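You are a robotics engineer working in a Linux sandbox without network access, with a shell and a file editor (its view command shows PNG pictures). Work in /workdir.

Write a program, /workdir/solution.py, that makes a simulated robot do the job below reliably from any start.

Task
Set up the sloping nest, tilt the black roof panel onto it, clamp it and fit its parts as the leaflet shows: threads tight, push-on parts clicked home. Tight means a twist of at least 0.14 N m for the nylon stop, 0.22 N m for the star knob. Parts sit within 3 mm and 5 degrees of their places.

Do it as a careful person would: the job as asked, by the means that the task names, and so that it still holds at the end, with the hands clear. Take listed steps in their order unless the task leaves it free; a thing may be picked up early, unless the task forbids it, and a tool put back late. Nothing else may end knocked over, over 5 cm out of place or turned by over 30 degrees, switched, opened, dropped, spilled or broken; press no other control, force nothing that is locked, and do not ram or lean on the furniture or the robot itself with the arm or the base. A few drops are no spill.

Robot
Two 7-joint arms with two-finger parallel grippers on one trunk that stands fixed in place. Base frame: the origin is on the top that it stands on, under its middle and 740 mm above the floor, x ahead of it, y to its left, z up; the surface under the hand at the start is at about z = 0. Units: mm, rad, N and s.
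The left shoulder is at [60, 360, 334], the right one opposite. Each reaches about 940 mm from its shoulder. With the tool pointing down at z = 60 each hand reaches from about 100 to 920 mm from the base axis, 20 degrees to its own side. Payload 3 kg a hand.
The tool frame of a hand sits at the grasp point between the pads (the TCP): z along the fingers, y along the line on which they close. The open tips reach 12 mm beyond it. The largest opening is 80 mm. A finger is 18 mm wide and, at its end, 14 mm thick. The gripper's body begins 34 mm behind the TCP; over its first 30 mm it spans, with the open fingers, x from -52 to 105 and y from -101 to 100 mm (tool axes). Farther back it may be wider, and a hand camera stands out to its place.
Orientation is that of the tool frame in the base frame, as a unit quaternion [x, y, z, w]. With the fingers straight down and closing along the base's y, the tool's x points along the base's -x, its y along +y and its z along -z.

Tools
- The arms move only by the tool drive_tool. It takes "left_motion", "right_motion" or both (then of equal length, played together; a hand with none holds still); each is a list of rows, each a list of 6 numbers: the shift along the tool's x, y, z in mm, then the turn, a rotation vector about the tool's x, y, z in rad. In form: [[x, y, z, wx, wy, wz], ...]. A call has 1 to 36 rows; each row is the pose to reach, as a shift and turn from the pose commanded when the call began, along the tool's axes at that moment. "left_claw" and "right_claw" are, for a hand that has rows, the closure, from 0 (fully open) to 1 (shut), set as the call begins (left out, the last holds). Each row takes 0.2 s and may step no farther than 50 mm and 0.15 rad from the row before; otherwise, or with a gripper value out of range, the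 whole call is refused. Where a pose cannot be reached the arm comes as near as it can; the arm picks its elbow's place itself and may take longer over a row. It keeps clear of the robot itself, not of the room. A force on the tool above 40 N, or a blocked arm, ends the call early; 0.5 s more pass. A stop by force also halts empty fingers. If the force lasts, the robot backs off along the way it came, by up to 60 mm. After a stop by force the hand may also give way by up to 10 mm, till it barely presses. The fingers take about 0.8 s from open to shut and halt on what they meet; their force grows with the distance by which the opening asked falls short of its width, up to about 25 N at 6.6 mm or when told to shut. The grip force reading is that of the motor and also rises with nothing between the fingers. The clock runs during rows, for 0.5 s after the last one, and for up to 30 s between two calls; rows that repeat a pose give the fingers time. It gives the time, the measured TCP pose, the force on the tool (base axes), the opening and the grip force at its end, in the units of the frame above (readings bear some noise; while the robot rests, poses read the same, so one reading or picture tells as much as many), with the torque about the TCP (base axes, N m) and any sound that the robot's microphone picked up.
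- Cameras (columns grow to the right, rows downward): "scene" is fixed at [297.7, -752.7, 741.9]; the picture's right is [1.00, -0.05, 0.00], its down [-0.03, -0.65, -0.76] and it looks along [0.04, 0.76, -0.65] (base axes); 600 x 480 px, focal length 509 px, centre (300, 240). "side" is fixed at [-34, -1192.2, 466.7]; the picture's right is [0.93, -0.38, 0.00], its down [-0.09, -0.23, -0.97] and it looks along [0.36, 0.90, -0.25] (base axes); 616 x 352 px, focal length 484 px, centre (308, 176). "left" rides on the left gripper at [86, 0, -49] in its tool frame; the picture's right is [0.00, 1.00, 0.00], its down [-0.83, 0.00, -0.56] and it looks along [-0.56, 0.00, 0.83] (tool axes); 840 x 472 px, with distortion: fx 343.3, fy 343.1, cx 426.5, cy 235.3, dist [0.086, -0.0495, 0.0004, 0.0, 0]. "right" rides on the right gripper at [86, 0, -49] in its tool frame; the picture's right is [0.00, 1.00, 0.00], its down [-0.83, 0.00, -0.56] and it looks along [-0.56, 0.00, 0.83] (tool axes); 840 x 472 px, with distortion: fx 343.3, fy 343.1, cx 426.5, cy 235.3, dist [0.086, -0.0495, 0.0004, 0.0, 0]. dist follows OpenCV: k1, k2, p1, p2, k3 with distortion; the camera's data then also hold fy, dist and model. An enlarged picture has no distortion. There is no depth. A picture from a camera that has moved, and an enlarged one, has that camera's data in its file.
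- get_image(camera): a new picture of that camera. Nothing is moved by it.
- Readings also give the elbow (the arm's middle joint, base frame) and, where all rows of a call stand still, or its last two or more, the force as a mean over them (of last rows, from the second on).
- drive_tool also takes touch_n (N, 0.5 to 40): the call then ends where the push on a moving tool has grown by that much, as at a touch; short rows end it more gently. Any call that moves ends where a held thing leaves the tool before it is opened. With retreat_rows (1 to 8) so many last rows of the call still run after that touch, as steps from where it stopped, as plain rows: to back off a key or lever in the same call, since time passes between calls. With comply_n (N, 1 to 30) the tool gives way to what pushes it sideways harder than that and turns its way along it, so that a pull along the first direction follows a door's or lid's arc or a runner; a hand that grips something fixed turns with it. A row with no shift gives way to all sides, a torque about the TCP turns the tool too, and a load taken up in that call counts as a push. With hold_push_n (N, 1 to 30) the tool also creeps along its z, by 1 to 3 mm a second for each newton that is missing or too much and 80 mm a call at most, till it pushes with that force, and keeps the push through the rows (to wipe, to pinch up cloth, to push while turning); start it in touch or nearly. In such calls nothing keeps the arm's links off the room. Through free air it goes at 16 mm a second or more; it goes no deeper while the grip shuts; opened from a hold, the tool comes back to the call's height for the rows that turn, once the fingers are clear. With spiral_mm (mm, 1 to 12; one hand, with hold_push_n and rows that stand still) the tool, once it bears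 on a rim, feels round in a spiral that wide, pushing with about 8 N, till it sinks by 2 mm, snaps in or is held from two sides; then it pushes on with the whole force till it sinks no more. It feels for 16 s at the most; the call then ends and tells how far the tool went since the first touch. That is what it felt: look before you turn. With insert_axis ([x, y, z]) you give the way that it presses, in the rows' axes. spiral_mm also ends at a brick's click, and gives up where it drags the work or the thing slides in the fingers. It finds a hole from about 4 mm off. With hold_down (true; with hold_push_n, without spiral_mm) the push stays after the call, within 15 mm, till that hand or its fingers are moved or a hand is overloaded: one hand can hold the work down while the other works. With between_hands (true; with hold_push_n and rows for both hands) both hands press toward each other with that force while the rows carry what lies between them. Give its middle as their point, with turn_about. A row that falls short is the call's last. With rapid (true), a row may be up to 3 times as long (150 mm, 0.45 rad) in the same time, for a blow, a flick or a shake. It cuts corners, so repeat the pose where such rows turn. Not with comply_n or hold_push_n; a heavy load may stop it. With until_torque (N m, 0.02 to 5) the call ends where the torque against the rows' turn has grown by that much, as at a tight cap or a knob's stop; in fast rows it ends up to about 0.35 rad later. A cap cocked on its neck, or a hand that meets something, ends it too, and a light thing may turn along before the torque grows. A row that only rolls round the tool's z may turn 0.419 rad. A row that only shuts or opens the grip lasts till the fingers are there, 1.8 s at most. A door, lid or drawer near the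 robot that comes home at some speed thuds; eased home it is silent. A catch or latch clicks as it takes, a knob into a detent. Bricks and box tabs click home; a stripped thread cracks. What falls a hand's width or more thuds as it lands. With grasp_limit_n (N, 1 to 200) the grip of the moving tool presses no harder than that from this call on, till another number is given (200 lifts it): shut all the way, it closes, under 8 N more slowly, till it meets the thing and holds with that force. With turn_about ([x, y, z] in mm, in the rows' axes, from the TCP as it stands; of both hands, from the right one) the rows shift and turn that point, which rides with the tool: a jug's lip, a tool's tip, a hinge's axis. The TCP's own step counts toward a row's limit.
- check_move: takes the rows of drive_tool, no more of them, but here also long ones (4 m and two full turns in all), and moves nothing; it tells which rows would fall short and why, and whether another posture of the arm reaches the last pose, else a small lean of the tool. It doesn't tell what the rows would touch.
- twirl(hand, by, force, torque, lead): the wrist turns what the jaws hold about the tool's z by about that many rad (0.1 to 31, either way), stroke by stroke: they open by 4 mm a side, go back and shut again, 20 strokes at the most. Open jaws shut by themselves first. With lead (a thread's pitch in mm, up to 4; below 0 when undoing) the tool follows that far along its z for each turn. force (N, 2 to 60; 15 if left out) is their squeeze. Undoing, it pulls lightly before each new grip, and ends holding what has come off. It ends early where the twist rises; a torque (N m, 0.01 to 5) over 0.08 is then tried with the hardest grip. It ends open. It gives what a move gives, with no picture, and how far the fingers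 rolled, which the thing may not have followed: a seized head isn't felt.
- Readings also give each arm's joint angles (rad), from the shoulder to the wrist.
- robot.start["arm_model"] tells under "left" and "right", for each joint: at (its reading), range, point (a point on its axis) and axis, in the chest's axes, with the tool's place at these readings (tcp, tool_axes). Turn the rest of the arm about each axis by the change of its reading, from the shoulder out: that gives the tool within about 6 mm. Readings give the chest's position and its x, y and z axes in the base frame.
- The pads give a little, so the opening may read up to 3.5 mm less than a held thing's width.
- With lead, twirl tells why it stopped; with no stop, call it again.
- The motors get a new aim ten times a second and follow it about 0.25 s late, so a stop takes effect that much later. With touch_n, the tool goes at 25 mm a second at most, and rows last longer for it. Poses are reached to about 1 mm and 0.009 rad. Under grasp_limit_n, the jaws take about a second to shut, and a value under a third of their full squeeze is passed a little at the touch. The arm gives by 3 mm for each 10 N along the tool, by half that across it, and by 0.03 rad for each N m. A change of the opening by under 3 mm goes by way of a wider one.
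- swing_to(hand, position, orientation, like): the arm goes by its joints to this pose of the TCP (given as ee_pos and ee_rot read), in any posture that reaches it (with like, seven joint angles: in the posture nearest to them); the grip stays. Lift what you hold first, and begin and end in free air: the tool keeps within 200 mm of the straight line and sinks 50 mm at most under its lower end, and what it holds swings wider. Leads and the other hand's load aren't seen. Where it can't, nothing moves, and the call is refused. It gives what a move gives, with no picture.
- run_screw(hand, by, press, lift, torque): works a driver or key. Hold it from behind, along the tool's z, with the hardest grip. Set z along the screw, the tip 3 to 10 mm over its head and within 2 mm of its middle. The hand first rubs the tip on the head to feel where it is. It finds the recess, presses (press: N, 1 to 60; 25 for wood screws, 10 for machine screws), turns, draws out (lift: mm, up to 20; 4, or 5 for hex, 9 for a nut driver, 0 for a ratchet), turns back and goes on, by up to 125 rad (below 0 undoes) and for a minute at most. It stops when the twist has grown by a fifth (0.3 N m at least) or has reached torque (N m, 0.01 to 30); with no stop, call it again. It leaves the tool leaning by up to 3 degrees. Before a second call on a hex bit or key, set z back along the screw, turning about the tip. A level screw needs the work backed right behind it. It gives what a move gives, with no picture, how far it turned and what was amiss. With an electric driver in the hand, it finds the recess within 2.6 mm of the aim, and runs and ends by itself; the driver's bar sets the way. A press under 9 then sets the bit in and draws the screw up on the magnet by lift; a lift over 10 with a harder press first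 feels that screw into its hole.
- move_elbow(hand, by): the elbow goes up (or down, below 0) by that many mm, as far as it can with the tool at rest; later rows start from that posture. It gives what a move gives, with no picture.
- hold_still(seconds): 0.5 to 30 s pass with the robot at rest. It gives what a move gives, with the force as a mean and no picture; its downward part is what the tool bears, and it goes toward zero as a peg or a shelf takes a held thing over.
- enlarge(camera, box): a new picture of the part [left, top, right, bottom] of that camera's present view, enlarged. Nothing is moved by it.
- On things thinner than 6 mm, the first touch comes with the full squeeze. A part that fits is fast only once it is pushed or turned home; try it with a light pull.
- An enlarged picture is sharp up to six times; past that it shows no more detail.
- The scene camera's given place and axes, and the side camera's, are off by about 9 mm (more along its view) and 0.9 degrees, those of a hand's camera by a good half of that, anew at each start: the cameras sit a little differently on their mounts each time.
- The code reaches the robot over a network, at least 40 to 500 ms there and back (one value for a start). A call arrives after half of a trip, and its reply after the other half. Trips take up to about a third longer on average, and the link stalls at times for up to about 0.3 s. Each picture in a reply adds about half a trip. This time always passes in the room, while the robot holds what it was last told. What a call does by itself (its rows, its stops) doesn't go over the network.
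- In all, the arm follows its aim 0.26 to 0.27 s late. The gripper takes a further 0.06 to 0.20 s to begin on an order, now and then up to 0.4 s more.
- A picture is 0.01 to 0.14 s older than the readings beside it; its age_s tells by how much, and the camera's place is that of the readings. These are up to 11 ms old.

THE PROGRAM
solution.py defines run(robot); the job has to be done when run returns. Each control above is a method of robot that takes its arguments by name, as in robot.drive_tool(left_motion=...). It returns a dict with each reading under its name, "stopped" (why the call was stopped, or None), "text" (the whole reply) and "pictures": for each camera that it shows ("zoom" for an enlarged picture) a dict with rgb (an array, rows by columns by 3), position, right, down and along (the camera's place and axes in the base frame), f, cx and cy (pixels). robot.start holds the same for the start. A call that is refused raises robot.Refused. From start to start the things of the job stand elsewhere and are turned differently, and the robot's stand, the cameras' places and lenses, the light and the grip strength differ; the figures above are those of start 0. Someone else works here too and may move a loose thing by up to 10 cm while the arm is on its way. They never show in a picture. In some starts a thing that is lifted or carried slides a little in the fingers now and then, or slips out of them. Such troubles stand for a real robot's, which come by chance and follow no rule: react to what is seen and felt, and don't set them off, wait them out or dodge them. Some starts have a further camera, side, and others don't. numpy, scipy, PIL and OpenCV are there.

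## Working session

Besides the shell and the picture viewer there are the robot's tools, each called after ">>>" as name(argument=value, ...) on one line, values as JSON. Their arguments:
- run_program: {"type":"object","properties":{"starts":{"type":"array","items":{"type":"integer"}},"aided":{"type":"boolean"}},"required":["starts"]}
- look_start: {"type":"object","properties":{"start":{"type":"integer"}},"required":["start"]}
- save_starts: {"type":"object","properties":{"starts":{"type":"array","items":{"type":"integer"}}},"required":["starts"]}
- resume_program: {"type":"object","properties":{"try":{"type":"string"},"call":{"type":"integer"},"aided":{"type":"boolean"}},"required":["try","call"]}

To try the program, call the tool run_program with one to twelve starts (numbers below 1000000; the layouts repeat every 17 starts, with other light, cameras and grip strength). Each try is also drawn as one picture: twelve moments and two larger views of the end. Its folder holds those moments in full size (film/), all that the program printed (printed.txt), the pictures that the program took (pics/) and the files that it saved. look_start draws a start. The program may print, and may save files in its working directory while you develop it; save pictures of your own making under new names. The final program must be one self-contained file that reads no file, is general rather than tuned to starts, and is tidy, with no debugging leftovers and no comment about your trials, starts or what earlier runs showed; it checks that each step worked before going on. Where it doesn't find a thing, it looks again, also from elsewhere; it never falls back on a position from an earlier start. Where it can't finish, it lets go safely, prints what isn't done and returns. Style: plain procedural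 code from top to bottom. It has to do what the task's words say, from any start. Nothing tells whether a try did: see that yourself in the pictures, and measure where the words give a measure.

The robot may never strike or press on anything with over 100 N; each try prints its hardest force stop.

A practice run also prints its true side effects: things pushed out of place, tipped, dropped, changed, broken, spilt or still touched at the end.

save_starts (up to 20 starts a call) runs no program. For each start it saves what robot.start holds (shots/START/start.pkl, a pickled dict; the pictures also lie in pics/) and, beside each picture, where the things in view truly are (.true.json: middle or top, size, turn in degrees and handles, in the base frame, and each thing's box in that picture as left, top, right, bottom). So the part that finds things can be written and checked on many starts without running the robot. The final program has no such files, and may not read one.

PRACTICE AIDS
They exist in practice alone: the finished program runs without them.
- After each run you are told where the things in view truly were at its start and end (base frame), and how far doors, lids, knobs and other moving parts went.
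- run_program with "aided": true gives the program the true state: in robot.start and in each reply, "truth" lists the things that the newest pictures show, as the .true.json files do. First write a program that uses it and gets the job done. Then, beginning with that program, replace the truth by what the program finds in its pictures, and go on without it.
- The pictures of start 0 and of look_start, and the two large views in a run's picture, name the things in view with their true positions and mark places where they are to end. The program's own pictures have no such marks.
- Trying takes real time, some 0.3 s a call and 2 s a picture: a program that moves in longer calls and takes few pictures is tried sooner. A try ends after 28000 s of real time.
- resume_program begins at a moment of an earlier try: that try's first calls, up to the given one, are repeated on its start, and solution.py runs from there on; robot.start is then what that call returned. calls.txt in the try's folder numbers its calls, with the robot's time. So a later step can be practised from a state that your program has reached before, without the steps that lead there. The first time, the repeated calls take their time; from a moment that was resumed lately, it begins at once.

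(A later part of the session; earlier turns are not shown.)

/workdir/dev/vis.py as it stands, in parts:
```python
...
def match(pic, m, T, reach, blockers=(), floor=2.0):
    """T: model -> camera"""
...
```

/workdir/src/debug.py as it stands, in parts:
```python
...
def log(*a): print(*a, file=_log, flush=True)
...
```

>>> run_program(starts=[1,7,106,107,111,112,114,116])

```text
start 1: the program ran to its end; ended at 1386 s after 643 calls; force stops 0; side effects: none; picture: runs/017_start1/film.png
truly, at the start (base frame, mm): black roof panel middle [345.0, 555.0, 46.0], turned 0.0 degrees; clamp bar middle [203.0, -20.0, 7.0], turned -121.0 degrees; rail slider middle [296.0, -157.0, 18.0], turned -80.0 degrees; clamp bar middle [138.0, -40.0, 7.0], turned -99.0 degrees; rail slider middle [351.0, -264.0, 18.0], turned -94.0 degrees; rest pad middle [211.0, 398.0, 11.0], turned -74.0 degrees; rest pad middle [220.0, 305.0, 11.0], turned -91.0 degrees; rest pad middle [220.0, 224.0, 11.0], turned -84.0 degrees; rest pad middle [154.0, 152.0, 11.0], turned -89.0 degrees; nylon stop middle [217.0, 86.0, 26.0], turned -113.0 degrees; nylon stop middle [118.0, 103.0, 26.0], turned -104.0 degrees; star knob middle [269.0, -56.0, 15.0], turned -74.0 degrees; rail buffer middle [318.0, -24.0, 17.0], turned -95.0 degrees; drain spout middle [456.0, -17.0, 17.0], turned -93.0 degrees; star knob middle [231.0, -134.0, 15.0], turned -80.0 degrees; rail buffer middle [320.0, -119.0, 17.0], turned -65.0 degrees
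truly, at the end (base frame, mm): black roof panel middle [360.0, 200.0, 145.0], turned -90.0 degrees; clamp bar middle [160.0, 0.0, 11.0], turned -60.0 degrees; rail slider middle [296.0, -157.0, 18.0], turned -80.0 degrees; clamp bar middle [358.0, 376.0, 148.0], turned 90.0 degrees; rail slider middle [351.0, -264.0, 18.0], turned -94.0 degrees; rest pad middle [319.0, 310.0, 97.0], turned 6.0 degrees; rest pad middle [319.0, 90.0, 97.0], turned -128.0 degrees; rest pad middle [423.0, 90.0, 157.0], turned -51.0 degrees; rest pad middle [423.0, 310.0, 157.0], turned -97.0 degrees; nylon stop middle [262.0, 130.0, 81.0], turned -63.0 degrees; nylon stop middle [262.0, 270.0, 81.0], turned -108.0 degrees; star knob middle [269.0, -56.0, 15.0], turned -74.0 degrees; rail buffer middle [318.0, -24.0, 17.0], turned -95.0 degrees; drain spout middle [456.0, -17.0, 17.0], turned -93.0 degrees; star knob middle [231.0, -134.0, 15.0], turned -80.0 degrees; rail buffer middle [320.0, -119.0, 17.0], turned -65.0 degrees
pick failed rest pad
pick failed clamp bar
pick failed clamp bar
Not finished: a clamp bar could not be fitted. Not fitted: clamp bar, star knob, star knob, rail buffer, rail buffer, rail slider, rail slider, drain spout, drain spout, motor, control box.

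start 7: the program ran to its end; ended at 1922 s after 742 calls; force stops 0; side effects: none; picture: runs/017_start7/film.png
truly, at the start (base frame, mm): black roof panel middle [345.0, 555.0, 46.0], turned 0.0 degrees; clamp bar middle [223.0, -51.0, 7.0], turned -94.0 degrees; rail slider middle [332.0, -187.0, 18.0], turned -96.0 degrees; clamp bar middle [110.0, -98.0, 7.0], turned -94.0 degrees; rail slider middle [450.0, -292.0, 18.0], turned -70.0 degrees; rest pad middle [202.0, 413.0, 11.0], turned -83.0 degrees; rest pad middle [174.0, 298.0, 11.0], turned -122.0 degrees; rest pad middle [238.0, 339.0, 11.0], turned -113.0 degrees; rest pad middle [238.0, 182.0, 11.0], turned -57.0 degrees; nylon stop middle [158.0, 96.0, 26.0], turned -61.0 degrees; nylon stop middle [183.0, 29.0, 26.0], turned -57.0 degrees; star knob middle [275.0, -36.0, 15.0], turned -90.0 degrees; rail buffer middle [360.0, -73.0, 17.0], turned -81.0 degrees; drain spout middle [308.0, -87.0, 17.0], turned -57.0 degrees; star knob middle [189.0, -147.0, 15.0], turned -119.0 degrees; rail buffer middle [435.0, -68.0, 17.0], turned -85.0 degrees
truly, at the end (base frame, mm): black roof panel middle [360.0, 201.0, 145.0], turned -90.0 degrees; clamp bar middle [358.0, 24.0, 148.0], turned -90.0 degrees; rail slider middle [315.0, 92.0, 135.0], turned 90.0 degrees; clamp bar middle [358.0, 375.0, 148.0], turned 89.0 degrees; rail slider middle [315.0, 311.0, 135.0], turned 90.0 degrees; rest pad middle [319.0, 90.0, 97.0], turned 25.0 degrees; rest pad middle [319.0, 310.0, 97.0], turned -15.0 degrees; rest pad middle [423.0, 90.0, 157.0], turned 148.0 degrees; rest pad middle [423.0, 310.0, 157.0], turned -62.0 degrees; nylon stop middle [262.0, 270.0, 81.0], turned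 -10.0 degrees; nylon stop middle [262.0, 130.0, 81.0], turned 57.0 degrees; star knob middle [348.0, 24.0, 167.0], turned -54.0 degrees; rail buffer middle [290.0, 91.0, 119.0], turned -40.0 degrees; drain spout middle [292.0, 267.0, 120.0], turned 67.0 degrees; star knob middle [348.0, 376.0, 167.0], turned 122.0 degrees; rail buffer middle [290.0, 311.0, 119.0], turned -60.0 degrees
pick failed rest pad
pick failed rest pad
pick failed rest pad
pick failed rest pad
pick failed rest pad
not fastened star knob True True
Not confirmed at the last look: a rail slider.
The module is built.

start 106: the program ran to its end; ended at 1795 s after 632 calls; force stops 0; side effects: none; picture: runs/017_start106/film.png
truly, at the start (base frame, mm): black roof panel middle [345.0, 455.0, 46.0], turned 0.0 degrees; clamp bar middle [172.0, -146.0, 7.0], turned -120.0 degrees; rail slider middle [370.0, -251.0, 18.0], turned -92.0 degrees; clamp bar middle [213.0, -265.0, 7.0], turned -71.0 degrees; rail slider middle [375.0, -310.0, 18.0], turned -75.0 degrees; rest pad middle [97.0, 185.0, 11.0], turned -75.0 degrees; rest pad middle [164.0, 184.0, 11.0], turned -63.0 degrees; rest pad middle [239.0, 164.0, 11.0], turned -71.0 degrees; rest pad middle [248.0, 77.0, 11.0], turned -122.0 degrees; nylon stop middle [176.0, -8.0, 26.0], turned -98.0 degrees; nylon stop middle [154.0, -70.0, 26.0], turned -52.0 degrees; star knob middle [225.0, -65.0, 15.0], turned -64.0 degrees; rail buffer middle [307.0, -122.0, 17.0], turned -66.0 degrees; drain spout middle [436.0, -205.0, 17.0], turned -126.0 degrees; star knob middle [275.0, -193.0, 15.0], turned -122.0 degrees; rail buffer middle [434.0, -147.0, 17.0], turned -75.0 degrees
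truly, at the end (base frame, mm): black roof panel middle [360.0, 100.0, 145.0], turned -90.0 degrees; clamp bar middle [358.0, 274.0, 148.0], turned 90.0 degrees; rail slider middle [315.0, 210.0, 135.0], turned 90.0 degrees; clamp bar middle [358.0, -75.0, 148.0], turned -90.0 degrees; rail slider middle [315.0, -11.0, 135.0], turned -90.0 degrees; rest pad middle [423.0, -10.0, 157.0], turned -104.0 degrees; rest pad middle [423.0, 210.0, 157.0], turned -84.0 degrees; rest pad middle [319.0, 210.0, 97.0], turned -82.0 degrees; rest pad middle [319.0, -10.0, 97.0], turned 162.0 degrees; nylon stop middle [262.0, 170.0, 81.0], turned -77.0 degrees; nylon stop middle [262.0, 30.0, 81.0], turned -167.0 degrees; star knob middle [348.0, -76.0, 167.0], turned -107.0 degrees; rail buffer middle [290.0, -10.0, 119.0], turned -78.0 degrees; drain spout middle [292.0, 34.0, 120.0], turned 33.0 degrees; star knob middle [348.0, 276.0, 167.0], turned -169.0 degrees; rail buffer middle [290.0, 210.0, 119.0], turned -81.0 degrees
second look rail slider
pick failed drain spout
The module is built.

start 107: the program ran to its end; ended at 1736 s after 615 calls; force stops 1, the hardest at 40 N; side effects: none; picture: runs/017_start107/film.png
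truly, at the start (base frame, mm): black roof panel middle [395.0, 405.0, 46.0], turned 0.0 degrees; clamp bar middle [297.0, -108.0, 7.0], turned -114.0 degrees; rail slider middle [345.0, -355.0, 18.0], turned -104.0 degrees; clamp bar middle [228.0, -324.0, 7.0], turned -84.0 degrees; rail slider middle [425.0, -375.0, 18.0], turned -111.0 degrees; rest pad middle [272.0, 195.0, 11.0], turned -80.0 degrees; rest pad middle [184.0, 49.0, 11.0], turned -116.0 degrees; rest pad middle [267.0, 145.0, 11.0], turned -71.0 degrees; rest pad middle [288.0, 61.0, 11.0], turned -110.0 degrees; nylon stop middle [270.0, -29.0, 26.0], turned -117.0 degrees; nylon stop middle [225.0, -127.0, 26.0], turned -115.0 degrees; star knob middle [295.0, -191.0, 15.0], turned -104.0 degrees; rail buffer middle [364.0, -183.0, 17.0], turned -109.0 degrees; drain spout middle [452.0, -208.0, 17.0], turned -70.0 degrees; star knob middle [328.0, -296.0, 15.0], turned -100.0 degrees; rail buffer middle [373.0, -300.0, 17.0], turned -80.0 degrees
truly, at the end (base frame, mm): black roof panel middle [410.0, 50.0, 145.0], turned -90.0 degrees; clamp bar middle [408.0, -125.0, 148.0], turned -90.0 degrees; rail slider middle [365.0, -61.0, 135.0], turned 90.0 degrees; clamp bar middle [408.0, 226.0, 148.0], turned 90.0 degrees; rail slider middle [366.0, 159.0, 135.0], turned 90.0 degrees; rest pad middle [369.0, 160.0, 97.0], turned -51.0 degrees; rest pad middle [473.0, 160.0, 157.0], turned -29.0 degrees; rest pad middle [473.0, -60.0, 157.0], turned -4.0 degrees; rest pad middle [369.0, -60.0, 97.0], turned 12.0 degrees; nylon stop middle [312.0, 120.0, 81.0], turned -70.0 degrees; nylon stop middle [312.0, -20.0, 81.0], turned -166.0 degrees; star knob middle [398.0, 226.0, 167.0],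 turned -173.0 degrees; rail buffer middle [340.0, -60.0, 119.0], turned 69.0 degrees; drain spout middle [342.0, -16.0, 120.0], turned 56.0 degrees; star knob middle [398.0, -126.0, 167.0], turned -109.0 degrees; rail buffer middle [340.0, 160.0, 119.0], turned 166.0 degrees
pick failed rail slider
The module is built.

start 111: the program ran to its end; ended at 1665 s after 633 calls; force stops 1, the hardest at 40 N; side effects: none; picture: runs/017_start111/film.png
truly, at the start (base frame, mm): black roof panel middle [345.0, 455.0, 46.0], turned 0.0 degrees; clamp bar middle [139.0, -114.0, 7.0], turned -90.0 degrees; rail slider middle [414.0, -329.0, 18.0], turned -75.0 degrees; clamp bar middle [189.0, -177.0, 7.0], turned -104.0 degrees; rail slider middle [444.0, -392.0, 18.0], turned -79.0 degrees; rest pad middle [246.0, 161.0, 11.0], turned -80.0 degrees; rest pad middle [204.0, 221.0, 11.0], turned -102.0 degrees; rest pad middle [162.0, 117.0, 11.0], turned -110.0 degrees; rest pad middle [209.0, 23.0, 11.0], turned -55.0 degrees; nylon stop middle [248.0, 114.0, 26.0], turned -85.0 degrees; nylon stop middle [131.0, 56.0, 26.0], turned -98.0 degrees; star knob middle [238.0, -108.0, 15.0], turned -98.0 degrees; rail buffer middle [360.0, -156.0, 17.0], turned -120.0 degrees; drain spout middle [407.0, -119.0, 17.0], turned -82.0 degrees; star knob middle [262.0, -164.0, 15.0], turned -86.0 degrees; rail buffer middle [361.0, -258.0, 17.0], turned -73.0 degrees
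truly, at the end (base frame, mm): black roof panel middle [360.0, 100.0, 145.0], turned -90.0 degrees; clamp bar middle [358.0, 276.0, 148.0], turned 90.0 degrees; rail slider middle [315.0, -10.0, 135.0], turned 90.0 degrees; clamp bar middle [358.0, -75.0, 148.0], turned -90.0 degrees; rail slider middle [316.0, 211.0, 135.0], turned 90.0 degrees; rest pad middle [319.0, -10.0, 97.0], turned -47.0 degrees; rest pad middle [423.0, 210.0, 157.0], turned -23.0 degrees; rest pad middle [423.0, -10.0, 157.0], turned -50.0 degrees; rest pad middle [319.0, 210.0, 97.0], turned -42.0 degrees; nylon stop middle [262.0, 30.0, 81.0], turned -103.0 degrees; nylon stop middle [262.0, 170.0, 81.0], turned -47.0 degrees; star knob middle [348.0, -76.0, 167.0], turned -170.0 degrees; rail buffer middle [290.0, -10.0, 119.0], turned -140.0 degrees; drain spout middle [292.0, 34.0, 120.0], turned -40.0 degrees; star knob middle [348.0, 276.0, 167.0], turned -60.0 degrees; rail buffer middle [290.0, 210.0, 119.0], turned 179.0 degrees
pick failed motor
Not confirmed at the last look: a rail slider.
The module is built.

start 112: the program ran to its end; ended at 1626 s after 601 calls; force stops 0; side effects: none; picture: runs/017_start112/film.png
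truly, at the start (base frame, mm): black roof panel middle [345.0, 455.0, 46.0], turned 0.0 degrees; clamp bar middle [197.0, -188.0, 7.0], turned -89.0 degrees; rail slider middle [393.0, -289.0, 18.0], turned -59.0 degrees; clamp bar middle [192.0, -279.0, 7.0], turned -86.0 degrees; rail slider middle [310.0, -359.0, 18.0], turned -83.0 degrees; rest pad middle [138.0, 176.0, 11.0], turned -70.0 degrees; rest pad middle [197.0, 262.0, 11.0], turned -105.0 degrees; rest pad middle [218.0, 155.0, 11.0], turned -114.0 degrees; rest pad middle [192.0, 76.0, 11.0], turned -60.0 degrees; nylon stop middle [164.0, -20.0, 26.0], turned -63.0 degrees; nylon stop middle [100.0, 39.0, 26.0], turned -98.0 degrees; star knob middle [284.0, -162.0, 15.0], turned -62.0 degrees; rail buffer middle [345.0, -127.0, 17.0], turned -90.0 degrees; drain spout middle [422.0, -175.0, 17.0], turned -73.0 degrees; star knob middle [189.0, -111.0, 15.0], turned -77.0 degrees; rail buffer middle [358.0, -183.0, 17.0], turned -60.0 degrees
truly, at the end (base frame, mm): black roof panel middle [360.0, 100.0, 145.0], turned -90.0 degrees; clamp bar middle [358.0, 276.0, 148.0], turned 90.0 degrees; rail slider middle [315.0, 209.0, 135.0], turned -90.0 degrees; clamp bar middle [358.0, -76.0, 148.0], turned -90.0 degrees; rail slider middle [316.0, -11.0, 135.0], turned -90.0 degrees; rest pad middle [423.0, 210.0, 157.0], turned -71.0 degrees; rest pad middle [319.0, -10.0, 97.0], turned -66.0 degrees; rest pad middle [319.0, 210.0, 97.0], turned -73.0 degrees; rest pad middle [423.0, -10.0, 157.0], turned -5.0 degrees; nylon stop middle [262.0, 170.0, 81.0], turned 20.0 degrees; nylon stop middle [262.0, 30.0, 81.0], turned -133.0 degrees; star knob middle [348.0, -76.0, 167.0], turned -172.0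 degrees; rail buffer middle [290.0, -10.0, 119.0], turned 85.0 degrees; drain spout middle [292.0, 166.0, 120.0], turned 72.0 degrees; star knob middle [348.0, 276.0, 167.0], turned -109.0 degrees; rail buffer middle [290.0, 210.0, 119.0], turned -95.0 degrees
pick failed rest pad
The module is built.

start 114: the program ran to its end; ended at 2052 s after 702 calls; force stops 0; side effects: none; picture: runs/017_start114/film.png
truly, at the start (base frame, mm): black roof panel middle [395.0, 455.0, 46.0], turned 0.0 degrees; clamp bar middle [177.0, -83.0, 7.0], turned -54.0 degrees; rail slider middle [434.0, -264.0, 18.0], turned -71.0 degrees; clamp bar middle [212.0, -210.0, 7.0], turned -91.0 degrees; rail slider middle [412.0, -384.0, 18.0], turned -62.0 degrees; rest pad middle [216.0, 299.0, 11.0], turned -122.0 degrees; rest pad middle [295.0, 214.0, 11.0], turned -108.0 degrees; rest pad middle [295.0, 7.0, 11.0], turned -95.0 degrees; rest pad middle [249.0, 136.0, 11.0], turned -79.0 degrees; nylon stop middle [301.0, 101.0, 26.0], turned -121.0 degrees; nylon stop middle [256.0, -105.0, 26.0], turned -129.0 degrees; star knob middle [339.0, -179.0, 15.0], turned -119.0 degrees; rail buffer middle [299.0, -64.0, 17.0], turned -94.0 degrees; drain spout middle [438.0, -130.0, 17.0], turned -88.0 degrees; star knob middle [265.0, -218.0, 15.0], turned -93.0 degrees; rail buffer middle [306.0, -106.0, 17.0], turned -94.0 degrees
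truly, at the end (base frame, mm): black roof panel middle [410.0, 100.0, 145.0], turned -90.0 degrees; clamp bar middle [408.0, 275.0, 148.0], turned 90.0 degrees; rail slider middle [366.0, 210.0, 135.0], turned 90.0 degrees; clamp bar middle [408.0, -75.0, 148.0], turned -90.0 degrees; rail slider middle [365.0, -10.0, 135.0], turned 90.0 degrees; rest pad middle [473.0, -10.0, 157.0], turned -75.0 degrees; rest pad middle [369.0, -10.0, 97.0], turned 81.0 degrees; rest pad middle [369.0, 210.0, 97.0], turned -56.0 degrees; rest pad middle [473.0, 210.0, 157.0], turned -77.0 degrees; nylon stop middle [312.0, 30.0, 81.0], turned 167.0 degrees; nylon stop middle [312.0, 170.0, 81.0], turned -105.0 degrees; star knob middle [398.0, -76.0, 167.0], turned 125.0 degrees; rail buffer middle [340.0, -10.0, 119.0], turned 171.0 degrees; drain spout middle [342.0, 34.0, 120.0], turned 75.0 degrees; star knob middle [398.0, 276.0, 167.0], turned 127.0 degrees; rail buffer middle [340.0, 210.0, 119.0], turned -77.0 degrees
pick failed rest pad
pick failed rest pad
pick failed rest pad
lost rest pad
pick failed nylon stop
The module is built.

start 116: the program ran to its end; ended at 2211 s after 823 calls; force stops 0; side effects: none; picture: runs/017_start116/film.png
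truly, at the start (base frame, mm): black roof panel middle [345.0, 555.0, 46.0], turned 0.0 degrees; clamp bar middle [193.0, -63.0, 7.0], turned -71.0 degrees; rail slider middle [295.0, -167.0, 18.0], turned -63.0 degrees; clamp bar middle [76.0, -54.0, 7.0], turned -83.0 degrees; rail slider middle [348.0, -274.0, 18.0], turned -108.0 degrees; rest pad middle [140.0, 253.0, 11.0], turned -107.0 degrees; rest pad middle [220.0, 411.0, 11.0], turned -113.0 degrees; rest pad middle [211.0, 306.0, 11.0], turned -121.0 degrees; rest pad middle [222.0, 237.0, 11.0], turned -82.0 degrees; nylon stop middle [144.0, 179.0, 26.0], turned -80.0 degrees; nylon stop middle [189.0, 121.0, 26.0], turned -92.0 degrees; star knob middle [177.0, 29.0, 15.0], turned -88.0 degrees; rail buffer middle [318.0, -22.0, 17.0], turned -122.0 degrees; drain spout middle [263.0, -32.0, 17.0], turned -116.0 degrees; star knob middle [251.0, -91.0, 15.0], turned -124.0 degrees; rail buffer middle [343.0, -87.0, 17.0], turned -108.0 degrees
truly, at the end (base frame, mm): black roof panel middle [360.0, 201.0, 145.0], turned -90.0 degrees; clamp bar middle [358.0, 375.0, 148.0], turned 90.0 degrees; rail slider middle [315.0, 311.0, 135.0], turned -90.0 degrees; clamp bar middle [358.0, 26.0, 148.0], turned -90.0 degrees; rail slider middle [315.0, 91.0, 135.0], turned 90.0 degrees; rest pad middle [423.0, 90.0, 157.0], turned -75.0 degrees; rest pad middle [319.0, 90.0, 97.0], turned -90.0 degrees; rest pad middle [319.0, 310.0, 97.0], turned -85.0 degrees; rest pad middle [423.0, 310.0, 157.0], turned -84.0 degrees; nylon stop middle [262.0, 270.0, 81.0], turned -79.0 degrees; nylon stop middle [262.0, 130.0, 81.0], turned -59.0 degrees; star knob middle [348.0, 376.0, 167.0], turned 120.0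 degrees; rail buffer middle [290.0, 311.0, 119.0], turned -119.0 degrees; drain spout middle [292.0, 135.0, 120.0], turned -63.0 degrees; star knob middle [348.0, 24.0, 167.0], turned 175.0 degrees; rail buffer middle [290.0, 91.0, 119.0], turned 75.0 degrees
pick failed rest pad
pick failed rest pad
not fastened rail buffer False False
lost rail buffer
pick failed rail buffer
pick failed rail buffer
pick failed rail buffer
pick failed rail slider
The module is built.
```

```bash
cd /workdir; cat > dev/ev.py <<'E'
"""one line per pick attempt that did not end in a clean fit"""
import sys,re,glob
for run in sys.argv[1:]:
  for d in sorted(glob.glob('/workdir/runs/'+run)):
    L=open(d+'/log.txt').read().split('\n'); print('==',d.split('/')[-1])
    idx=[i for i,l in enumerate(L) if re.match(r'  = plan_(direct|any) \{',l)]+[len(L)]
    for a,b in zip(idx,idx[1:]):
        seg=L[a:b]; m=re.match(r'  = plan_(\w+) \{\{(.*?) <(.*?)>\} (\w+) cost (\S+) grasp <(.*?)> q(.*?)\}',seg[0])
        ev=[]
        for l in seg[1:]:
            w=l.split()
            if 'CANNOT' in l: ev.append('%s CANNOT %s'%(w[0],l.split('CANNOT')[1][:150].split(']')[0]))
            elif 'confirm False' in l: ev.append('gone')
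            elif 'REFUSED' in l: pass
            elif 'stopped in' in l and not re.search('insert|set_down/drive|lay_panel|lift_panel/drive',l): ev.append('%s %s %s'%(w[0],w[2][-22:],l.split('hand):')[1][:32] if 'hand):' in l else l.split('stopped in')[1][:60]))
            elif 'held thing left' in l: ev.append('%s %s LEFT'%(w[0],w[2][-22:]))
            elif 'short' in l: ev.append('%s %s short'%(w[0],w[2][-22:]))
            elif 'spiral_mm' in l: ev.append('spiral')
            if 'thud' in l or 'crack' in l: ev.append(w[0]+' thud')
            if l.startswith('   in hand'):
                v=[float(x) for x in re.findall(r'-?\d+\.?\d*',l)]
                if max(map(abs,v))>3.5: ev.append('slid %s'%v)
            if l.startswith('   seen') and 'build' not in ''.join(seg[:seg.index(l)][-8:]) and l is next(x for x in seg if x.startswith('   seen')):
                mm=re.search(r'(>|None) (\S+) ',l)
                if float(mm.group(2))<0.65: ev.append('seen '+mm.group(2))
        if not any('PIC' in l and 'pick' in l for l in seg) and not any('CANNOT' in e for e in ev): ev.append('NOTRAVEL')
        if any('set_down' in l for l in seg): ev.append('relay')
        if ev and ev!=['spiral'] or (ev and '-s' in sys.argv):
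            print(re.sub(r'\s+',' ','%s %s %s %s %s c%s: %s'%(seg[1].split()[0],m.group(1)[0],m.group(2).split()[-1],[round(float(x)) for x in re.findall(r'-?\d+\.?\d*',m.group(3))],m.group(4)[0],m.group(5),'; '.join(ev))).replace(', ',','))
E
python dev/ev.py '017*'
```

```text
== 017_start1
129 a pad [211,398,0,0,0,4] r c7.4: relay
141 d pad [620,-140,0,0,0,-30] r c3.7: NOTRAVEL; relay
171 a pad [220,304,0,0,0,-2] r c4.2: relay
181 d pad [620,-140,0,0,0,-90] r c3.4: NOTRAVEL; relay
331 d bar [203,-21,0,0,0,149] r c5.1: 345 down/look/travel/swing LEFT
349 d bar [166,17,0,0,0,-149] r c6.9: gone
356 a bar [138,-42,0,0,0,170] l c3.9: relay
373 d bar [620,-141,0,0,0,150] r c6.2: NOTRAVEL; relay
408 a bar [164,15,11,-149,-90,0] r c5.9: relay
428 a bar [154,-4,11,-150,-90,0] r c5.9: relay
442 a bar [154,-4,11,-150,-90,0] r c6.0: relay
457 a bar [154,-4,11,-150,-90,0] r c5.9: relay
473 a bar [154,-4,11,-150,-90,0] r c5.8: relay
490 a bar [154,-4,11,-150,-90,0] r c6.0: relay
504 a bar [154,-4,11,-150,-90,0] r c5.8: relay
519 a bar [154,-4,11,-150,-90,0] l c5.8: relay
539 a bar [154,-4,11,-150,-90,0] l c5.9: relay
553 a bar [154,-4,11,-150,-90,0] l c6.0: relay
568 a bar [153,-1,11,180,-90,0] l c5.9: relay
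583 a bar [153,-1,11,180,-90,0] r c6.1: relay
602 a bar [154,-4,11,-150,-90,0] l c6.0: relay
621 a bar [153,-1,11,180,-90,0] r c5.8: relay
== 017_start106
273 a bar [212,-266,0,0,0,-161] l c2.1: relay
288 d bar [160,21,0,0,0,-30] l c4.6: NOTRAVEL; relay
495 d spout [435,-205,0,0,0,13] r c4.5: gone
506 a spout [502,-156,0,0,0,-1] r c5.6: relay
516 d spout [360,-220,0,0,0,60] r c4.9: NOTRAVEL; relay
== 017_start107
183 d stop [225,-127,0,0,0,11] l c3.2: slid [-1.1,-0.1,2.1,-0.0,5.3,-0.0]
243 a bar [228,-325,0,0,0,-174] l c2.0: relay
255 d bar [179,40,0,0,0,120] r c4.0: NOTRAVEL; relay
289 a bar [296,-109,0,0,0,156] l c5.9: relay
302 d bar [181,40,0,0,0,-90] r c4.3: NOTRAVEL; relay
450 d slider [424,-375,0,0,0,69] r c3.9: 458 build/fit/pick/drive the held thing left the tool; t
462 d slider [412,-370,0,0,0,69] r c4.1: slid [-0.2,2.6,-0.6,5.6,0.1,-0.2]
483 d slider [345,-355,0,0,0,76] l c3.7: slid [-0.5,0.3,-3.7,-0.0,0.0,0.0]
== 017_start111
136 a pad [246,161,0,0,0,12] r c5.5: relay
147 d pad [180,-20,0,0,0,30] r c3.9: NOTRAVEL; relay
203 d stop [248,114,0,0,0,10] r c5.4: 239 panel/set_fingers/stay the force on the tool passed it
518 a spout [407,-119,0,0,0,12] r c4.7: relay
531 d spout [340,-220,0,0,0,60] l c4.5: NOTRAVEL; relay
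== 017_start112
196 d stop [99,39,0,0,0,10] r c3.9: slid [-3.1,-0.0,0.9,-0.3,6.6,-0.0]; spiral
277 a bar [192,-280,0,0,0,-177] l c4.9: relay
291 d bar [160,161,0,0,0,-30] r c4.7: NOTRAVEL; relay
== 017_start114
160 d pad [300,285,0,0,0,9] r c7.4: 167 build/fit/pick/drive the force on the tool changed b
176 d pad [299,285,0,0,0,0] r c5.7: 185 build/fit/pick/drive the force on the tool changed b
194 a pad [299,285,0,0,0,10] l c6.0: relay
206 d pad [180,60,0,0,0,150] r c3.7: NOTRAVEL; relay
269 d stop [302,101,0,0,0,13] r c8.8: 275 build/fit/pick/drive the force on the tool changed b
281 a stop [302,101,0,0,0,15] r c5.5: relay
293 d stop [200,60,0,0,0,-60] r c2.8: NOTRAVEL; relay
381 a bar [212,-211,0,0,0,178] l c3.4: relay
393 d bar [181,-20,0,0,0,-120] l c3.6: NOTRAVEL; relay
623 a motor [545,-127,0,0,0,22] r c5.9: relay
637 d motor [351,-223,0,0,0,60] l c3.9: NOTRAVEL; relay
== 017_start116
138 a pad [220,410,0,0,0,11] r c8.0: 146 build/fit/pick/drive the force on the tool changed b
178 a pad [310,427,0,0,0,9] l c6.2: relay
190 d pad [440,-80,0,0,0,0] r c3.9: NOTRAVEL; relay
302 d stop [189,121,0,0,0,0] r c2.9: slid [-0.5,-0.6,-0.4,-2.3,7.7,-0.1]
494 d buffer [343,-87,0,0,0,22] r c4.7: 506 fit/carry/travel/swing LEFT
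510 d buffer [379,-94,0,0,0,0] r c4.3: gone
517 d buffer [382,-95,0,0,0,10] r c4.3: gone
524 d buffer [382,-95,0,0,0,10] r c4.3: gone
557 a buffer [360,-80,8,34,90,0] r c5.6: relay
576 a buffer [143,-60,8,0,90,0] l c6.0: relay
597 a buffer [152,-45,8,60,90,0] l c5.6: relay
613 a buffer [152,-45,8,60,90,0] l c5.0: relay
622 d buffer [160,-60,0,0,0,120] l c3.9: NOTRAVEL; relay
651 d slider [295,-167,0,0,0,116] r c4.9: 663 down/look/travel/swing LEFT
== 017_start7
94 a pad [238,339,0,0,0,10] r c5.2: relay
104 d pad [500,-220,0,0,0,-120] r c3.4: NOTRAVEL; relay
131 a pad [201,414,0,0,0,9] r c10.7: 138 build/fit/pick/drive the force on the tool changed b
148 a pad [174,298,0,0,0,-1] r c5.5: 154 CANNOT ["right hand would fall short: row 4,5 (row 4: the arm would meet the robot's body; short by 4.0 mm and 0.0 rad; no clear posture reaches the last p
155 a pad [174,298,0,0,0,-1] r c8.6: 160 CANNOT ["right hand would fall short: row 5 (row 5: the arm would meet the robot's body; short by 11.0 mm and 0.0 rad; another posture of the arm reaches th
161 a pad [174,298,0,0,0,-1] r c10.1: 165 CANNOT ["right hand would fall short: row 3,4,5 (row 3: the arm would meet the robot's body; short by 5.0 mm and 0.0 rad; no clear posture reaches the las
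166 a pad [174,298,0,0,0,-1] r c7.4: relay
177 d pad [500,-220,0,0,0,0] r c3.7: NOTRAVEL; relay
205 a pad [202,414,0,0,0,0] r c10.4: 212 build/fit/pick/drive the force on the tool changed b
221 a pad [202,413,0,0,0,0] r c11.4: relay
235 d pad [500,-220,0,0,0,0] r c3.4: NOTRAVEL; relay
431 d knob [188,-147,0,0,0,31] r c5.0: spiral; spiral; spiral; relay
476 d knob [160,0,0,0,0,0] r c4.1: NOTRAVEL; relay
660 d spout [317,-26,0,0,0,1] r c5.4: 669 fit/pick/reach/drive the force on the tool changed b
```

```bash
cd /workdir && sed -i "s/        if not any('PIC' in l and 'pick' in l for l in seg) and not any('CANNOT' in e for e in ev): ev.append('NOTRAVEL')/        if 'set_down' in seg[1]: ev=ev and ev+['(rest)']; seg=seg[:2]\n        elif not any('PIC' in l and 'pick' in l for l in seg) and not any('CANNOT' in e for e in ev): ev.append('NOTRAVEL')/; s/        if any('set_down' in l for l in seg): ev.append('relay')/        if any('set_down' in l for l in seg[2:]): ev.append('relay')/" dev/ev.py
cat > dev/lg.sh <<'E'
#!/bin/bash
# lg.sh run from to
awk -v a=$2 -v b=$3 '$1 ~ /^[0-9]+$/ {n=$1} n>=a && n<=b' /workdir/runs/$1/log.txt | sed -E "s/ +/ /g; s/\[ /[/g; s/ \]/]/g; s/the force on the tool changed by as much as was asked.*/TOUCH/; s/build\///; s/fit\///" | cut -c1-${4:-190}
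E
chmod +x dev/lg.sh; dev/lg.sh 017_start1 337 345; echo; dev/lg.sh 017_start116 655 663; echo; grep "plan_any {{clamp" runs/017_start1/log.txt | sed -E "s/ +/ /g" | cut -c1-160 | head -5;  grep "plan_any {{rail b" runs/017_start116/log.txt | sed -E "s/ +/ /g" | cut -c1-160; dev/lg.sh 017_start111 237 241; grep "passed it" runs/017_start107/log.txt | cut -c1-200
```

```text
338 PIC 48 pick
 = confirm True 0.2s
339 806.0 pick/drive r {'touch_n': 6} [204.7 -17.2 50.9] F [0.9 0.2 -0.9] M [-0.01 -0. -0.] w 32.8 0.1 
340 808.0 pick/drive r {'touch_n': 6} [202. -19.1 18.6] F [0.5 -1. -0.6] M [0.01 0.04 -0.02] w 32.8 0.1 
341 808.8 pick/reach/drive r {'touch_n': 6} [203.7 -19.5 18.6] F [0.3 0.5 0.5] M [-0.01 0.03 -0.01] w 32.8 0.0 
342 809.6 pick/reach/drive r {'touch_n': 6} [202.9 -20.1 19.6] F [1.2 1.1 -0.3] M [0.01 -0.01 0.02] w 32.8 0.1 
343 810.6 pick/set_fingers/stay r {'right_claw': 1.0} [203. -20.5 19.5] F [0.2 -0.5 0.1] M [-0.01 0.01 0.02] w 21.1 31.2 
344 812.6 pick/drive r [206.8 -13.8 88.1] F [0.8 -0.3 -0.3] M [0.04 0.02 -0.01] w 21.5 0.3 
345 813.8 look_down/look/travel/swing r [213.8 -14.2 100.9] F [0.8 0.4 -0.3] M [0.03 0.02 -0.] w 0.2 21.8 ['stopped (right hand): the held thing left the tool; the commanded pose is now the 

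655 1940.0 pick/travel/swing r [301. -164.4 102.4] F [-0.6 0.3 -0.8] M [-0.05 0.02 0.] w 25.3 0.1 
657 PIC 84 pick
 = confirm True 0.2s
658 1943.0 pick/drive r {'touch_n': 6} [298.1 -165.5 63.8] F [-0. -0.3 -0.7] M [0.01 -0. -0.01] w 25.3 0.1 
659 1945.1 pick/drive r {'touch_n': 6} [296.6 -167. 33.1] F [0.5 0. -0.] M [0. -0.03 -0.03] w 25.3 0.2 
660 1946.0 pick/reach/drive r {'touch_n': 6} [295.5 -166.8 33.5] F [-0.1 0.5 0.8] M [0.01 0. 0.01] w 25.3 0.0 
661 1947.1 pick/set_fingers/stay r {'right_claw': 1.0} [295.5 -166.8 33.5] F [0.9 0.4 -0.3] M [-0.01 -0.01 0.03] w 11.3 33.9 
662 1949.3 pick/drive r [301.5 -163.9 102.4] F [0.4 0.2 -0.8] M [-0. 0.01 0.01] w 11.3 0.1 
663 1950.5 look_down/look/travel/swing r [301.4 -163.9 102.1] F [-0.3 0.8 -0.] M [-0. 0.02 0.03] w 0.1 26.5 ['stopped (right hand): the held thing left the tool; the commanded pose is now th

 = plan_any {{clamp bar <[137.8 -41.6 0.1] [ -0. -0. 170.5]>} left cost 3.9 grasp <[ 0. 1.1 20.9] [-180. -26.2 -90. ]> q[ 1.38 0.32 0.02 2.32 -0.08 0.96 -0.15]}
 = plan_any {{clamp bar <[163.7 14.6 11. ] [-148.6 -90. 0. ]>} right cost 5.9 grasp <[ 6.2 -1. 18. ] [180. 65.4 -0. ]> q[1.17 0.26 0.01 2.44 0.35 0.82 0.36]} 3.
 = plan_any {{clamp bar <[154.4 -4.4 11. ] [-150. -90. 0.]>} right cost 5.9 grasp <[ 6.4 -1. 18. ] [180. 57.9 -0. ]> q[1.14 0.29 0. 2.41 0.37 0.96 0.3 ]} 3.4s
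 = plan_any {{clamp bar <[154.4 -4.4 11. ] [-150. -90. 0.]>} right cost 6.0 grasp <[ 6.3 -1. 18. ] [180. 63.5 -0. ]> q[1.16 0.23 0. 2.49 0.37 0.84 0.36]} 4.0s
 = plan_any {{clamp bar <[154.4 -4.4 11. ] [-150. -90. 0.]>} right cost 5.9 grasp <[ 6.5 -1. 18. ] [180. 57.8 -0. ]> q[1.15 0.3 0. 2.39 0.32 0.98 0.27]} 3.4s
 = plan_any {{rail buffer <[359.7 -79.9 8. ] [33.9 90. 0. ]>} right cost 5.6 grasp <[-9.5 0. 33.8] [180. 52.9 180. ]> q[ 0.46 0.32 -0.01 2.4 0.74 0.92 0.49]} 3.
 = plan_any {{rail buffer <[143. -60. 8.] [-0. 90. 0.]>} left cost 6.0 grasp <[-9.5 0. 33. ] [180. 50.1 180. ]> q[ 1.08 0.39 -0. 2.29 0.68 1.02 0.45]} 1.7s
 = plan_any {{rail buffer <[151.5 -45.3 8. ] [60. 90. 0.]>} left cost 5.6 grasp <[-9.5 -0. 33. ] [180. 48.8 180. ]> q[1.24 0.57 0.01 1.95 0.15 1.33 0.16]} 4.0s
 = plan_any {{rail buffer <[151.5 -45.3 8. ] [60. 90. 0.]>} left cost 5.0 grasp <[-9. -0. 33.] [180. 38.2 180. ]> q[1.26 0.71 0.01 1.75 0.11 1.58 0.09]} 0.6s
237 600.6 place_panel/lift_panel/reach/drive l {'touch_n': 6} [325.1 532. 65.1] F [-0.3 -0.3 -0.4] M [-0.01 0.07 0.] w 70.9 0.0 
238 604.0 place_panel/lift_panel/drive l {'touch_n': 2.5} [325.7 529.4 49.4] F [-0.6 -0.2 -0.3] M [0.01 -0.03 -0.03] w 70.9 0.1 ['stopped in row 12 (left hand): TOUCH
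 panel touch <[-0.2 -0.4 0.8] [0.1 -0.1 -0.2]>
239 605.2 place_panel/lift_panel/set_fingers/stay l {'left_claw': 1.0} [325.3 529.5 49.8] F [-0.4 -0.6 0.4] M [-0.43 0.05 -0.07] w 61.2 21.0 ['stopped in row 1 (left hand): the force on the 
240 607.1 place_panel/lift_panel/drive l [324.9 530.5 65.2] F [-0.1 1.2 5.1] M [-0.41 0.08 -0.05] w 61.2 21.0 
241 610.0 place_panel/carry_panel/drive l [372.4 604.9 114.2] F [0.5 0.7 6.4] M [-0.39 0.09 0.01] w 61.2 21.1 
362 970.9 build/fit/fasten/tighten l {'by': 12.57, 'force': 20, 'torque': 0.3, 'lead': 1.25} [388.5 226.  183.9] F [-0.3 -0.1  1. ] M [-0.1   0.02 -0.03] w 31.9 18.4 ['stopped: the force on the tool p
```

```bash
cd /workdir && dev/lg.sh 017_start116 502 510 150; echo; dev/lg.sh 017_start107 457 458 150;echo;  dev/lg.sh 017_start107 357 367 230; echo; dev/lg.sh 017_start7 444 473 170 | grep -v reach/drive
```

```text
502 1626.8 pick/drive r {'touch_n': 6} [344.4 -87.2 31.7] F [0.2 0.6 0.6] M [-0.01 -0.01 -0.02] w 25.7 0.0 
503 1627.7 pick/reach/drive r {'touch_n': 6} [343.2 -86.9 32.7] F [1.5 -0.5 -0.2] M [-0.03 0.02 0.01] w 25.7 0.1 
504 1628.9 pick/set_fingers/stay r {'right_claw': 1.0} [343. -86.9 32.9] F [-0.4 0.7 -1.] M [-0. 0.01 0.] w 14.9 33.9 
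505 1631.1 pick/drive r [344.4 -94.2 100.1] F [0.1 0.1 1.4] M [0. -0.01 -0.] w 14.9 33.9 
506 1633.8 carry/travel/swing r [343.4 -94.2 300.] F [0.1 -0.7 -1.] M [0. -0.03 -0.02] w 0.0 26.3 ['stopped (right hand): the held thing left the tool
507 1638.1 look_down/look/travel/swing r [386.6 -94. 270.8] F [0.4 -0.7 -0.2] M [0.03 -0.02 -0.05] w 0.0 26.9 
508 1639.6 look_down/look/set_fingers/stay r {'right_claw': 0.0} [386.5 -94. 270.8] F [-0.5 -0.2 -0.2] M [0.03 -0. 0.02] w 79.6 0.0 
509 PIC 63 survey/look_down/look
 = discover None 0.2s
 = discover None 0.0s
 = plan_direct {{rail buffer <[379.4 -94.2 0.1] [0. -0. 0.1]>} right cost 4.3 grasp <[0. 0. 32.1] [180. 15. -60.]> q[0.68 0.11 -0.01 2.65 0.68 0.42 -2
510 1643.1 pick/set_fingers/stay r {'right_claw': 0.68} [386.5 -94. 270.7] F [-0.4 -0.5 -0.4] M [-0.01 -0.01 0.] w 25.8 0.1 

457 1439.4 pick/set_fingers/stay r {'right_claw': 1.0} [423.8 -375.1 31.2] F [0. -0. -0.8] M [0.02 0. 0.01] w 11.3 38.3 
458 1442.1 pick/drive r [424.9 -374.8 100.1] F [0. 0.1 0.2] M [0.02 0.02 -0.02] w 0.0 29.4 ['stopped in row 7 (right hand): the held thing left the to

357 916.0 fasten/insert/stay l {'hold_push_n': 10} [387.5 226.1 184.8] F [4.4 -2.9 -11.1] M [0.02 0.02 -0.03] w 31.3 38.1 
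 h push <[0.4 0.2 7.3] [-0. -0.1 0.]>
358 918.2 fasten/set_fingers/stay l {'left_claw': 0.48} [387.5 226.2 184.8] F [-0.4 0.2 -0.1] M [0.02 -0.02 0.01] w 41.3 0.1 
 = plan_strokes None 0.1s
359 919.7 fasten/tighten/reach/drive l [390.9 225.2 180.5] F [-0.2 -0.6 0.1] M [-0.03 0.01 0.02] w 41.3 0.0 
360 920.8 fasten/tighten/reach/drive l [388.6 225.7 182.5] F [0.2 -0. 0.6] M [0.01 -0.02 0.] w 41.3 0.1 
361 965.1 fasten/tighten l {'by': 12.57, 'force': 20, 'torque': 0.3, 'lead': 1.25} [388.2 226.4 184.1] F [0.4 0.7 -0.7] M [-0.02 -0.01 0.01] w 48.8 0.0 ['fingers rolled: 12.566', 'strokes: 5']
 h twirl <[0.2 -0. 8.6] [0.8 -0.4 179.2]>
362 970.9 fasten/tighten l {'by': 12.57, 'force': 20, 'torque': 0.3, 'lead': 1.25} [388.5 226. 183.9] F [-0.3 -0.1 1.] M [-0.1 0.02 -0.03] w 31.9 18.4 ['stopped: the force on the tool passed its limit at 40 N (the readings are fro
 h twirl <[-0. -0.3 8.3] [0.7 0.3 122.8]>
363 1023.3 fasten/tighten l {'by': 12.57, 'force': 20, 'torque': 0.3, 'lead': 1.25} [388.6 226.1 184.7] F [0.1 -0.2 0.8] M [-0. 0.01 -0.] w 48.6 0.0 ['fingers rolled: 12.566', 'strokes: 5']
 h twirl <[0.6 -0.5 9.] [-0.1 0.5 125.3]>
364 1083.7 fasten/tighten l {'by': 12.57, 'force': 20, 'torque': 0.3, 'lead': 1.25} [389.1 226. 183.5] F [0.4 1.6 -0.4] M [-0.04 -0. 0.01] w 48.6 0.1 ['fingers rolled: 11.694', 'strokes: 6', 'stopped: the twist at the wrist rose t
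 h twirl <[0.4 -0.5 7.7] [0.6 -0.2 -142.7]>
365 1096.7 fasten/tighten l {'by': 0.5, 'force': 20, 'torque': 0.3, 'lead': 1.25} [388.9 226.2 183.6] F [-0. -0.8 1.] M [-0. 0.03 -0.02] w 49.1 0.0 ['fingers rolled: 0.017', 'strokes: 2', 'stopped: the twist at the wrist rose to t
 h twirl <[0.6 -0.2 7.9] [0.5 0. -143.5]>
366 1098.3 fasten/withdraw/drive l [381.6 226.2 197.4] F [-0. -0.6 0.3] M [-0.01 -0.02 -0.02] w 49.1 0.0 
367 1100.0 fasten/withdraw/drive l [373.5 225.7 237.5] F [0.3 -0.3 -0.3] M [-0.01 -0. 0.02] w 49.1 0.1 

444 1063.3 carry/travel/swing r [330.4 375.9 222.7] F [0.3 -0.4 0.5] M [-0.01 -0.02 -0.01] w 31.4 29.9 
446 PIC 59 fasten/in_hand
 in hand <[-0.6 -0.3 -2.8] [-0. 0. -0.]>
451 1070.0 fasten/insert/drive r {'touch_n': 4} [335.3 375.8 189.8] F [-0.4 -0.2 -0.8] M [0.04 -0.02 -0.] w 31.4 29.6 ['stopped in row 5 (right hand): TOUCH
 h touch <[-0.5 -0.4 9.3] [-0.1 -0. -0.5]>
452 1071.8 fasten/insert/stay r {'hold_push_n': 10} [335.4 375.8 189.8] F [2.5 -6.7 -9.6] M [0.1 -0.07 0.01] w 31.4 30.1 
 h push <[-0.4 -0.3 9.3] [-0.1 -0. -0.1]>
453 1077.1 fasten/insert/stay r {'hold_push_n': 18, 'spiral_mm': 4} [335.4 375.8 189.8] F [-0.4 -1. -0.8] M [-0.01 -0.04 -0.01] w 31.4 30.2 ['the right tool went since th
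 h push <[-0.5 -0.3 9.3] [-0.1 0.1 0.2]>
454 1078.9 fasten/insert/stay r {'hold_push_n': 24} [335.4 375.8 189.8] F [9.4 -12.3 -21.3] M [0.19 -0.13 0.12] w 31.4 30.2 
 h push <[-0.5 -0.3 9.3] [-0.1 0.1 0.2]>
455 1080.2 fasten/withdraw/drive r [334.4 376.2 193.3] F [0. -0.3 0.6] M [0.01 -0.01 -0.03] w 31.4 30.3 
456 1081.8 fasten/withdraw/drive r [319. 375.1 241.9] F [-0.1 -0.5 -0.5] M [0. -0.01 -0.] w 31.4 30.1 
457 PIC 60 fasten/in_hand
 in hand <[-0.9 -0.7 -3.2] [-0. 0. -0.]>
460 1087.9 fasten/insert/drive r {'touch_n': 4} [335.4 375.7 189.9] F [0.1 -0.5 -0.8] M [-0.02 0.04 -0.03] w 31.6 30.4 ['stopped in row 6 (right hand): TOUCH
 h touch <[-0.7 -0.6 9.] [-0. 0. -0.1]>
461 1089.7 fasten/insert/stay r {'hold_push_n': 10} [335.4 375.7 189.9] F [6. -4.6 -8.1] M [0.03 0.02 -0.] w 31.6 30.0 
 h push <[-0.8 -0.6 9.] [-0. 0.2 -0.2]>
462 1094.5 fasten/insert/stay r {'hold_push_n': 18, 'spiral_mm': 4} [335.4 375.7 189.9] F [0.6 0.1 -0.3] M [-0.04 0.02 0.] w 31.6 30.4 ['the right tool went since the fir
 h push <[-0.7 -0.6 9.] [0.1 0.1 -0.5]>
463 1096.2 fasten/insert/stay r {'hold_push_n': 24} [335.4 375.8 189.9] F [10.2 -11.7 -21.8] M [0.22 -0.13 0.1] w 31.6 30.0 
 h push <[-0.9 -0.6 9.] [-0. 0.2 -0.5]>
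464 1097.6 fasten/withdraw/drive r [334.2 376.2 192.2] F [0.1 -0.3 0.5] M [0. 0.01 0.] w 31.6 29.7 
465 1099.2 fasten/withdraw/drive r [318.4 375. 243.6] F [0.1 1. 0.5] M [0.01 0. 0.01] w 31.6 30.1 
466 PIC 61 fasten/in_hand
 in hand <[-1. -0.6 -3.2] [-0. 0. -0.]>
469 1105.4 fasten/insert/drive r {'touch_n': 4} [335.5 375.9 190.1] F [1.3 -0.5 -0.7] M [-0. -0. -0.07] w 31.6 30.5 ['stopped in row 6 (right hand): TOUCH
 h touch <[-0.9 -0.5 9.1] [-0.2 0. 0.3]>
470 1107.2 fasten/insert/stay r {'hold_push_n': 10} [335.5 376. 190.1] F [5.3 -9.1 -7.5] M [-0.07 0.02 -0.01] w 31.6 30.1 
 h push <[-1. -0.4 9.1] [-0.2 0. 0.1]>
471 1112.5 fasten/insert/stay r {'hold_push_n': 18, 'spiral_mm': 4} [335.5 375.8 190.1] F [1.6 -0.1 0.1] M [0.01 -0.01 0.03] w 31.6 30.2 ['the right tool went since the f
 h push <[-0.9 -0.4 9.1] [0.1 0.3 -0.1]>
472 1114.3 fasten/insert/stay r {'hold_push_n': 24} [335.5 375.9 190.] F [9.8 -11.3 -21.6] M [0.26 -0.12 0.16] w 31.6 30.2 
 h push <[-1. -0.4 9.1] [0. 0.2 -0.1]>
473 1115.7 fasten/withdraw/drive r [334.4 376.3 192.2] F [0.1 0.7 0.5] M [0. 0.01 0.01] w 31.6 29.8 
```

```bash
cd /workdir && grep -h spiral_mm runs/01[47]*/log.txt | sed -E "s/.*spiral_mm': 4\}[^w]*w //" | cut -c1-260 | awk '{print}' | sed -E 's/the (left|right) tool went since the first touch//; s/stopped in row . \((left|right) hand\)//' | head -40; sed -n 1,5p runs/017_start7/calls.txt
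```

```text
27.1 24.7 [': [4.5, 3.0, -8.8]', 'heard: snap', ': it sank and bears again, or is held from two sides; the commanded pose is now t']
21.9 24.9 [': [7.2, 1.2, -13.1]', ': it sank and bears again, or is held from two sides; the commanded pose is now t']
26.9 31.1 [': [3.5, -0.6, -6.5]', 'heard: snap', ': it sank and bears again, or is held from two sides; the commanded pose is now t']
22.8 30.6 [': [-4.7, 1.8, -3.0]']
21.3 31.1 [': [7.4, -1.0, -12.2]', ': it sank and bears again, or is held from two sides; the commanded pose is now t']
23.3 22.5 [': [2.3, -4.9, -5.0]', ': it sank and bears again, or is held from two sides; the commanded pose is now t']
21.7 23.4 [': [0.8, -1.1, 0.1]', ': it sank and bears again, or is held from two sides; the commanded pose is now th']
21.6 28.7 [': [8.4, 0.8, -11.5]', ': it sank and bears again, or is held from two sides; the commanded pose is now th']
21.5 38.4 [': [7.3, -0.8, -12.0]', ': it sank and bears again, or is held from two sides; the commanded pose is now t']
43.8 37.9 [': [4.6, -2.2, -9.8]', 'heard: snap', ': it sank and bears again, or is held from two sides; the commanded pose is now t']
21.8 21.2 [': [6.9, 0.3, -13.4]', ': it sank and bears again, or is held from two sides; the commanded pose is now th']
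15.1 20.9 [': [-0.1, 0.4, -1.0]', 'heard: snap', ': it sank and bears again, or is held from two sides; the commanded pose is now th']
33.7 20.7 [': [4.1, 1.7, -7.9]', 'heard: snap', ': it sank and bears again, or is held from two sides; the commanded pose is now t']
23.2 34.3 [': [1.0, -0.9, -5.9]', ': it sank and bears again, or is held from two sides; the commanded pose is now t']
43.9 33.8 [': [4.7, -3.1, -9.6]', 'heard: snap', ': it sank and bears again, or is held from two sides; the commanded pose is now t']
21.5 38.9 [': [6.6, 0.7, -12.4]', ': it sank and bears again, or is held from two sides; the commanded pose is now th']
43.8 38.9 [': [5.4, -2.1, -9.4]', 'heard: snap', ': it sank and bears again, or is held from two sides; the commanded pose is now th']
21.3 33.9 [': [1.3, -0.7, 0.5]', ': it sank and bears again, or is held from two sides; the commanded pose is now t']
21.6 34.1 [': [7.3, 1.7, -12.1]', ': it sank and bears again, or is held from two sides; the commanded pose is now th']
31.4 30.2 [': [0.0, 0.0, 0.0]', ': it sank and bears again, or is held from two sides; the commanded pose is now t']
31.6 30.4 [': [0.0, 0.0, 0.0]', ': it sank and bears again, or is held from two sides; the commanded pose is now t']
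31.6 30.2 [': [0.0, -0.1, 0.0]', ': it sank and bears again, or is held from two sides; the commanded pose is now t']
1 1.2 s drive_tool
2 3.2 s drive_tool
3 4.4 s drive_tool
4 7.6 s drive_tool
5 9.7 s swing_to
```

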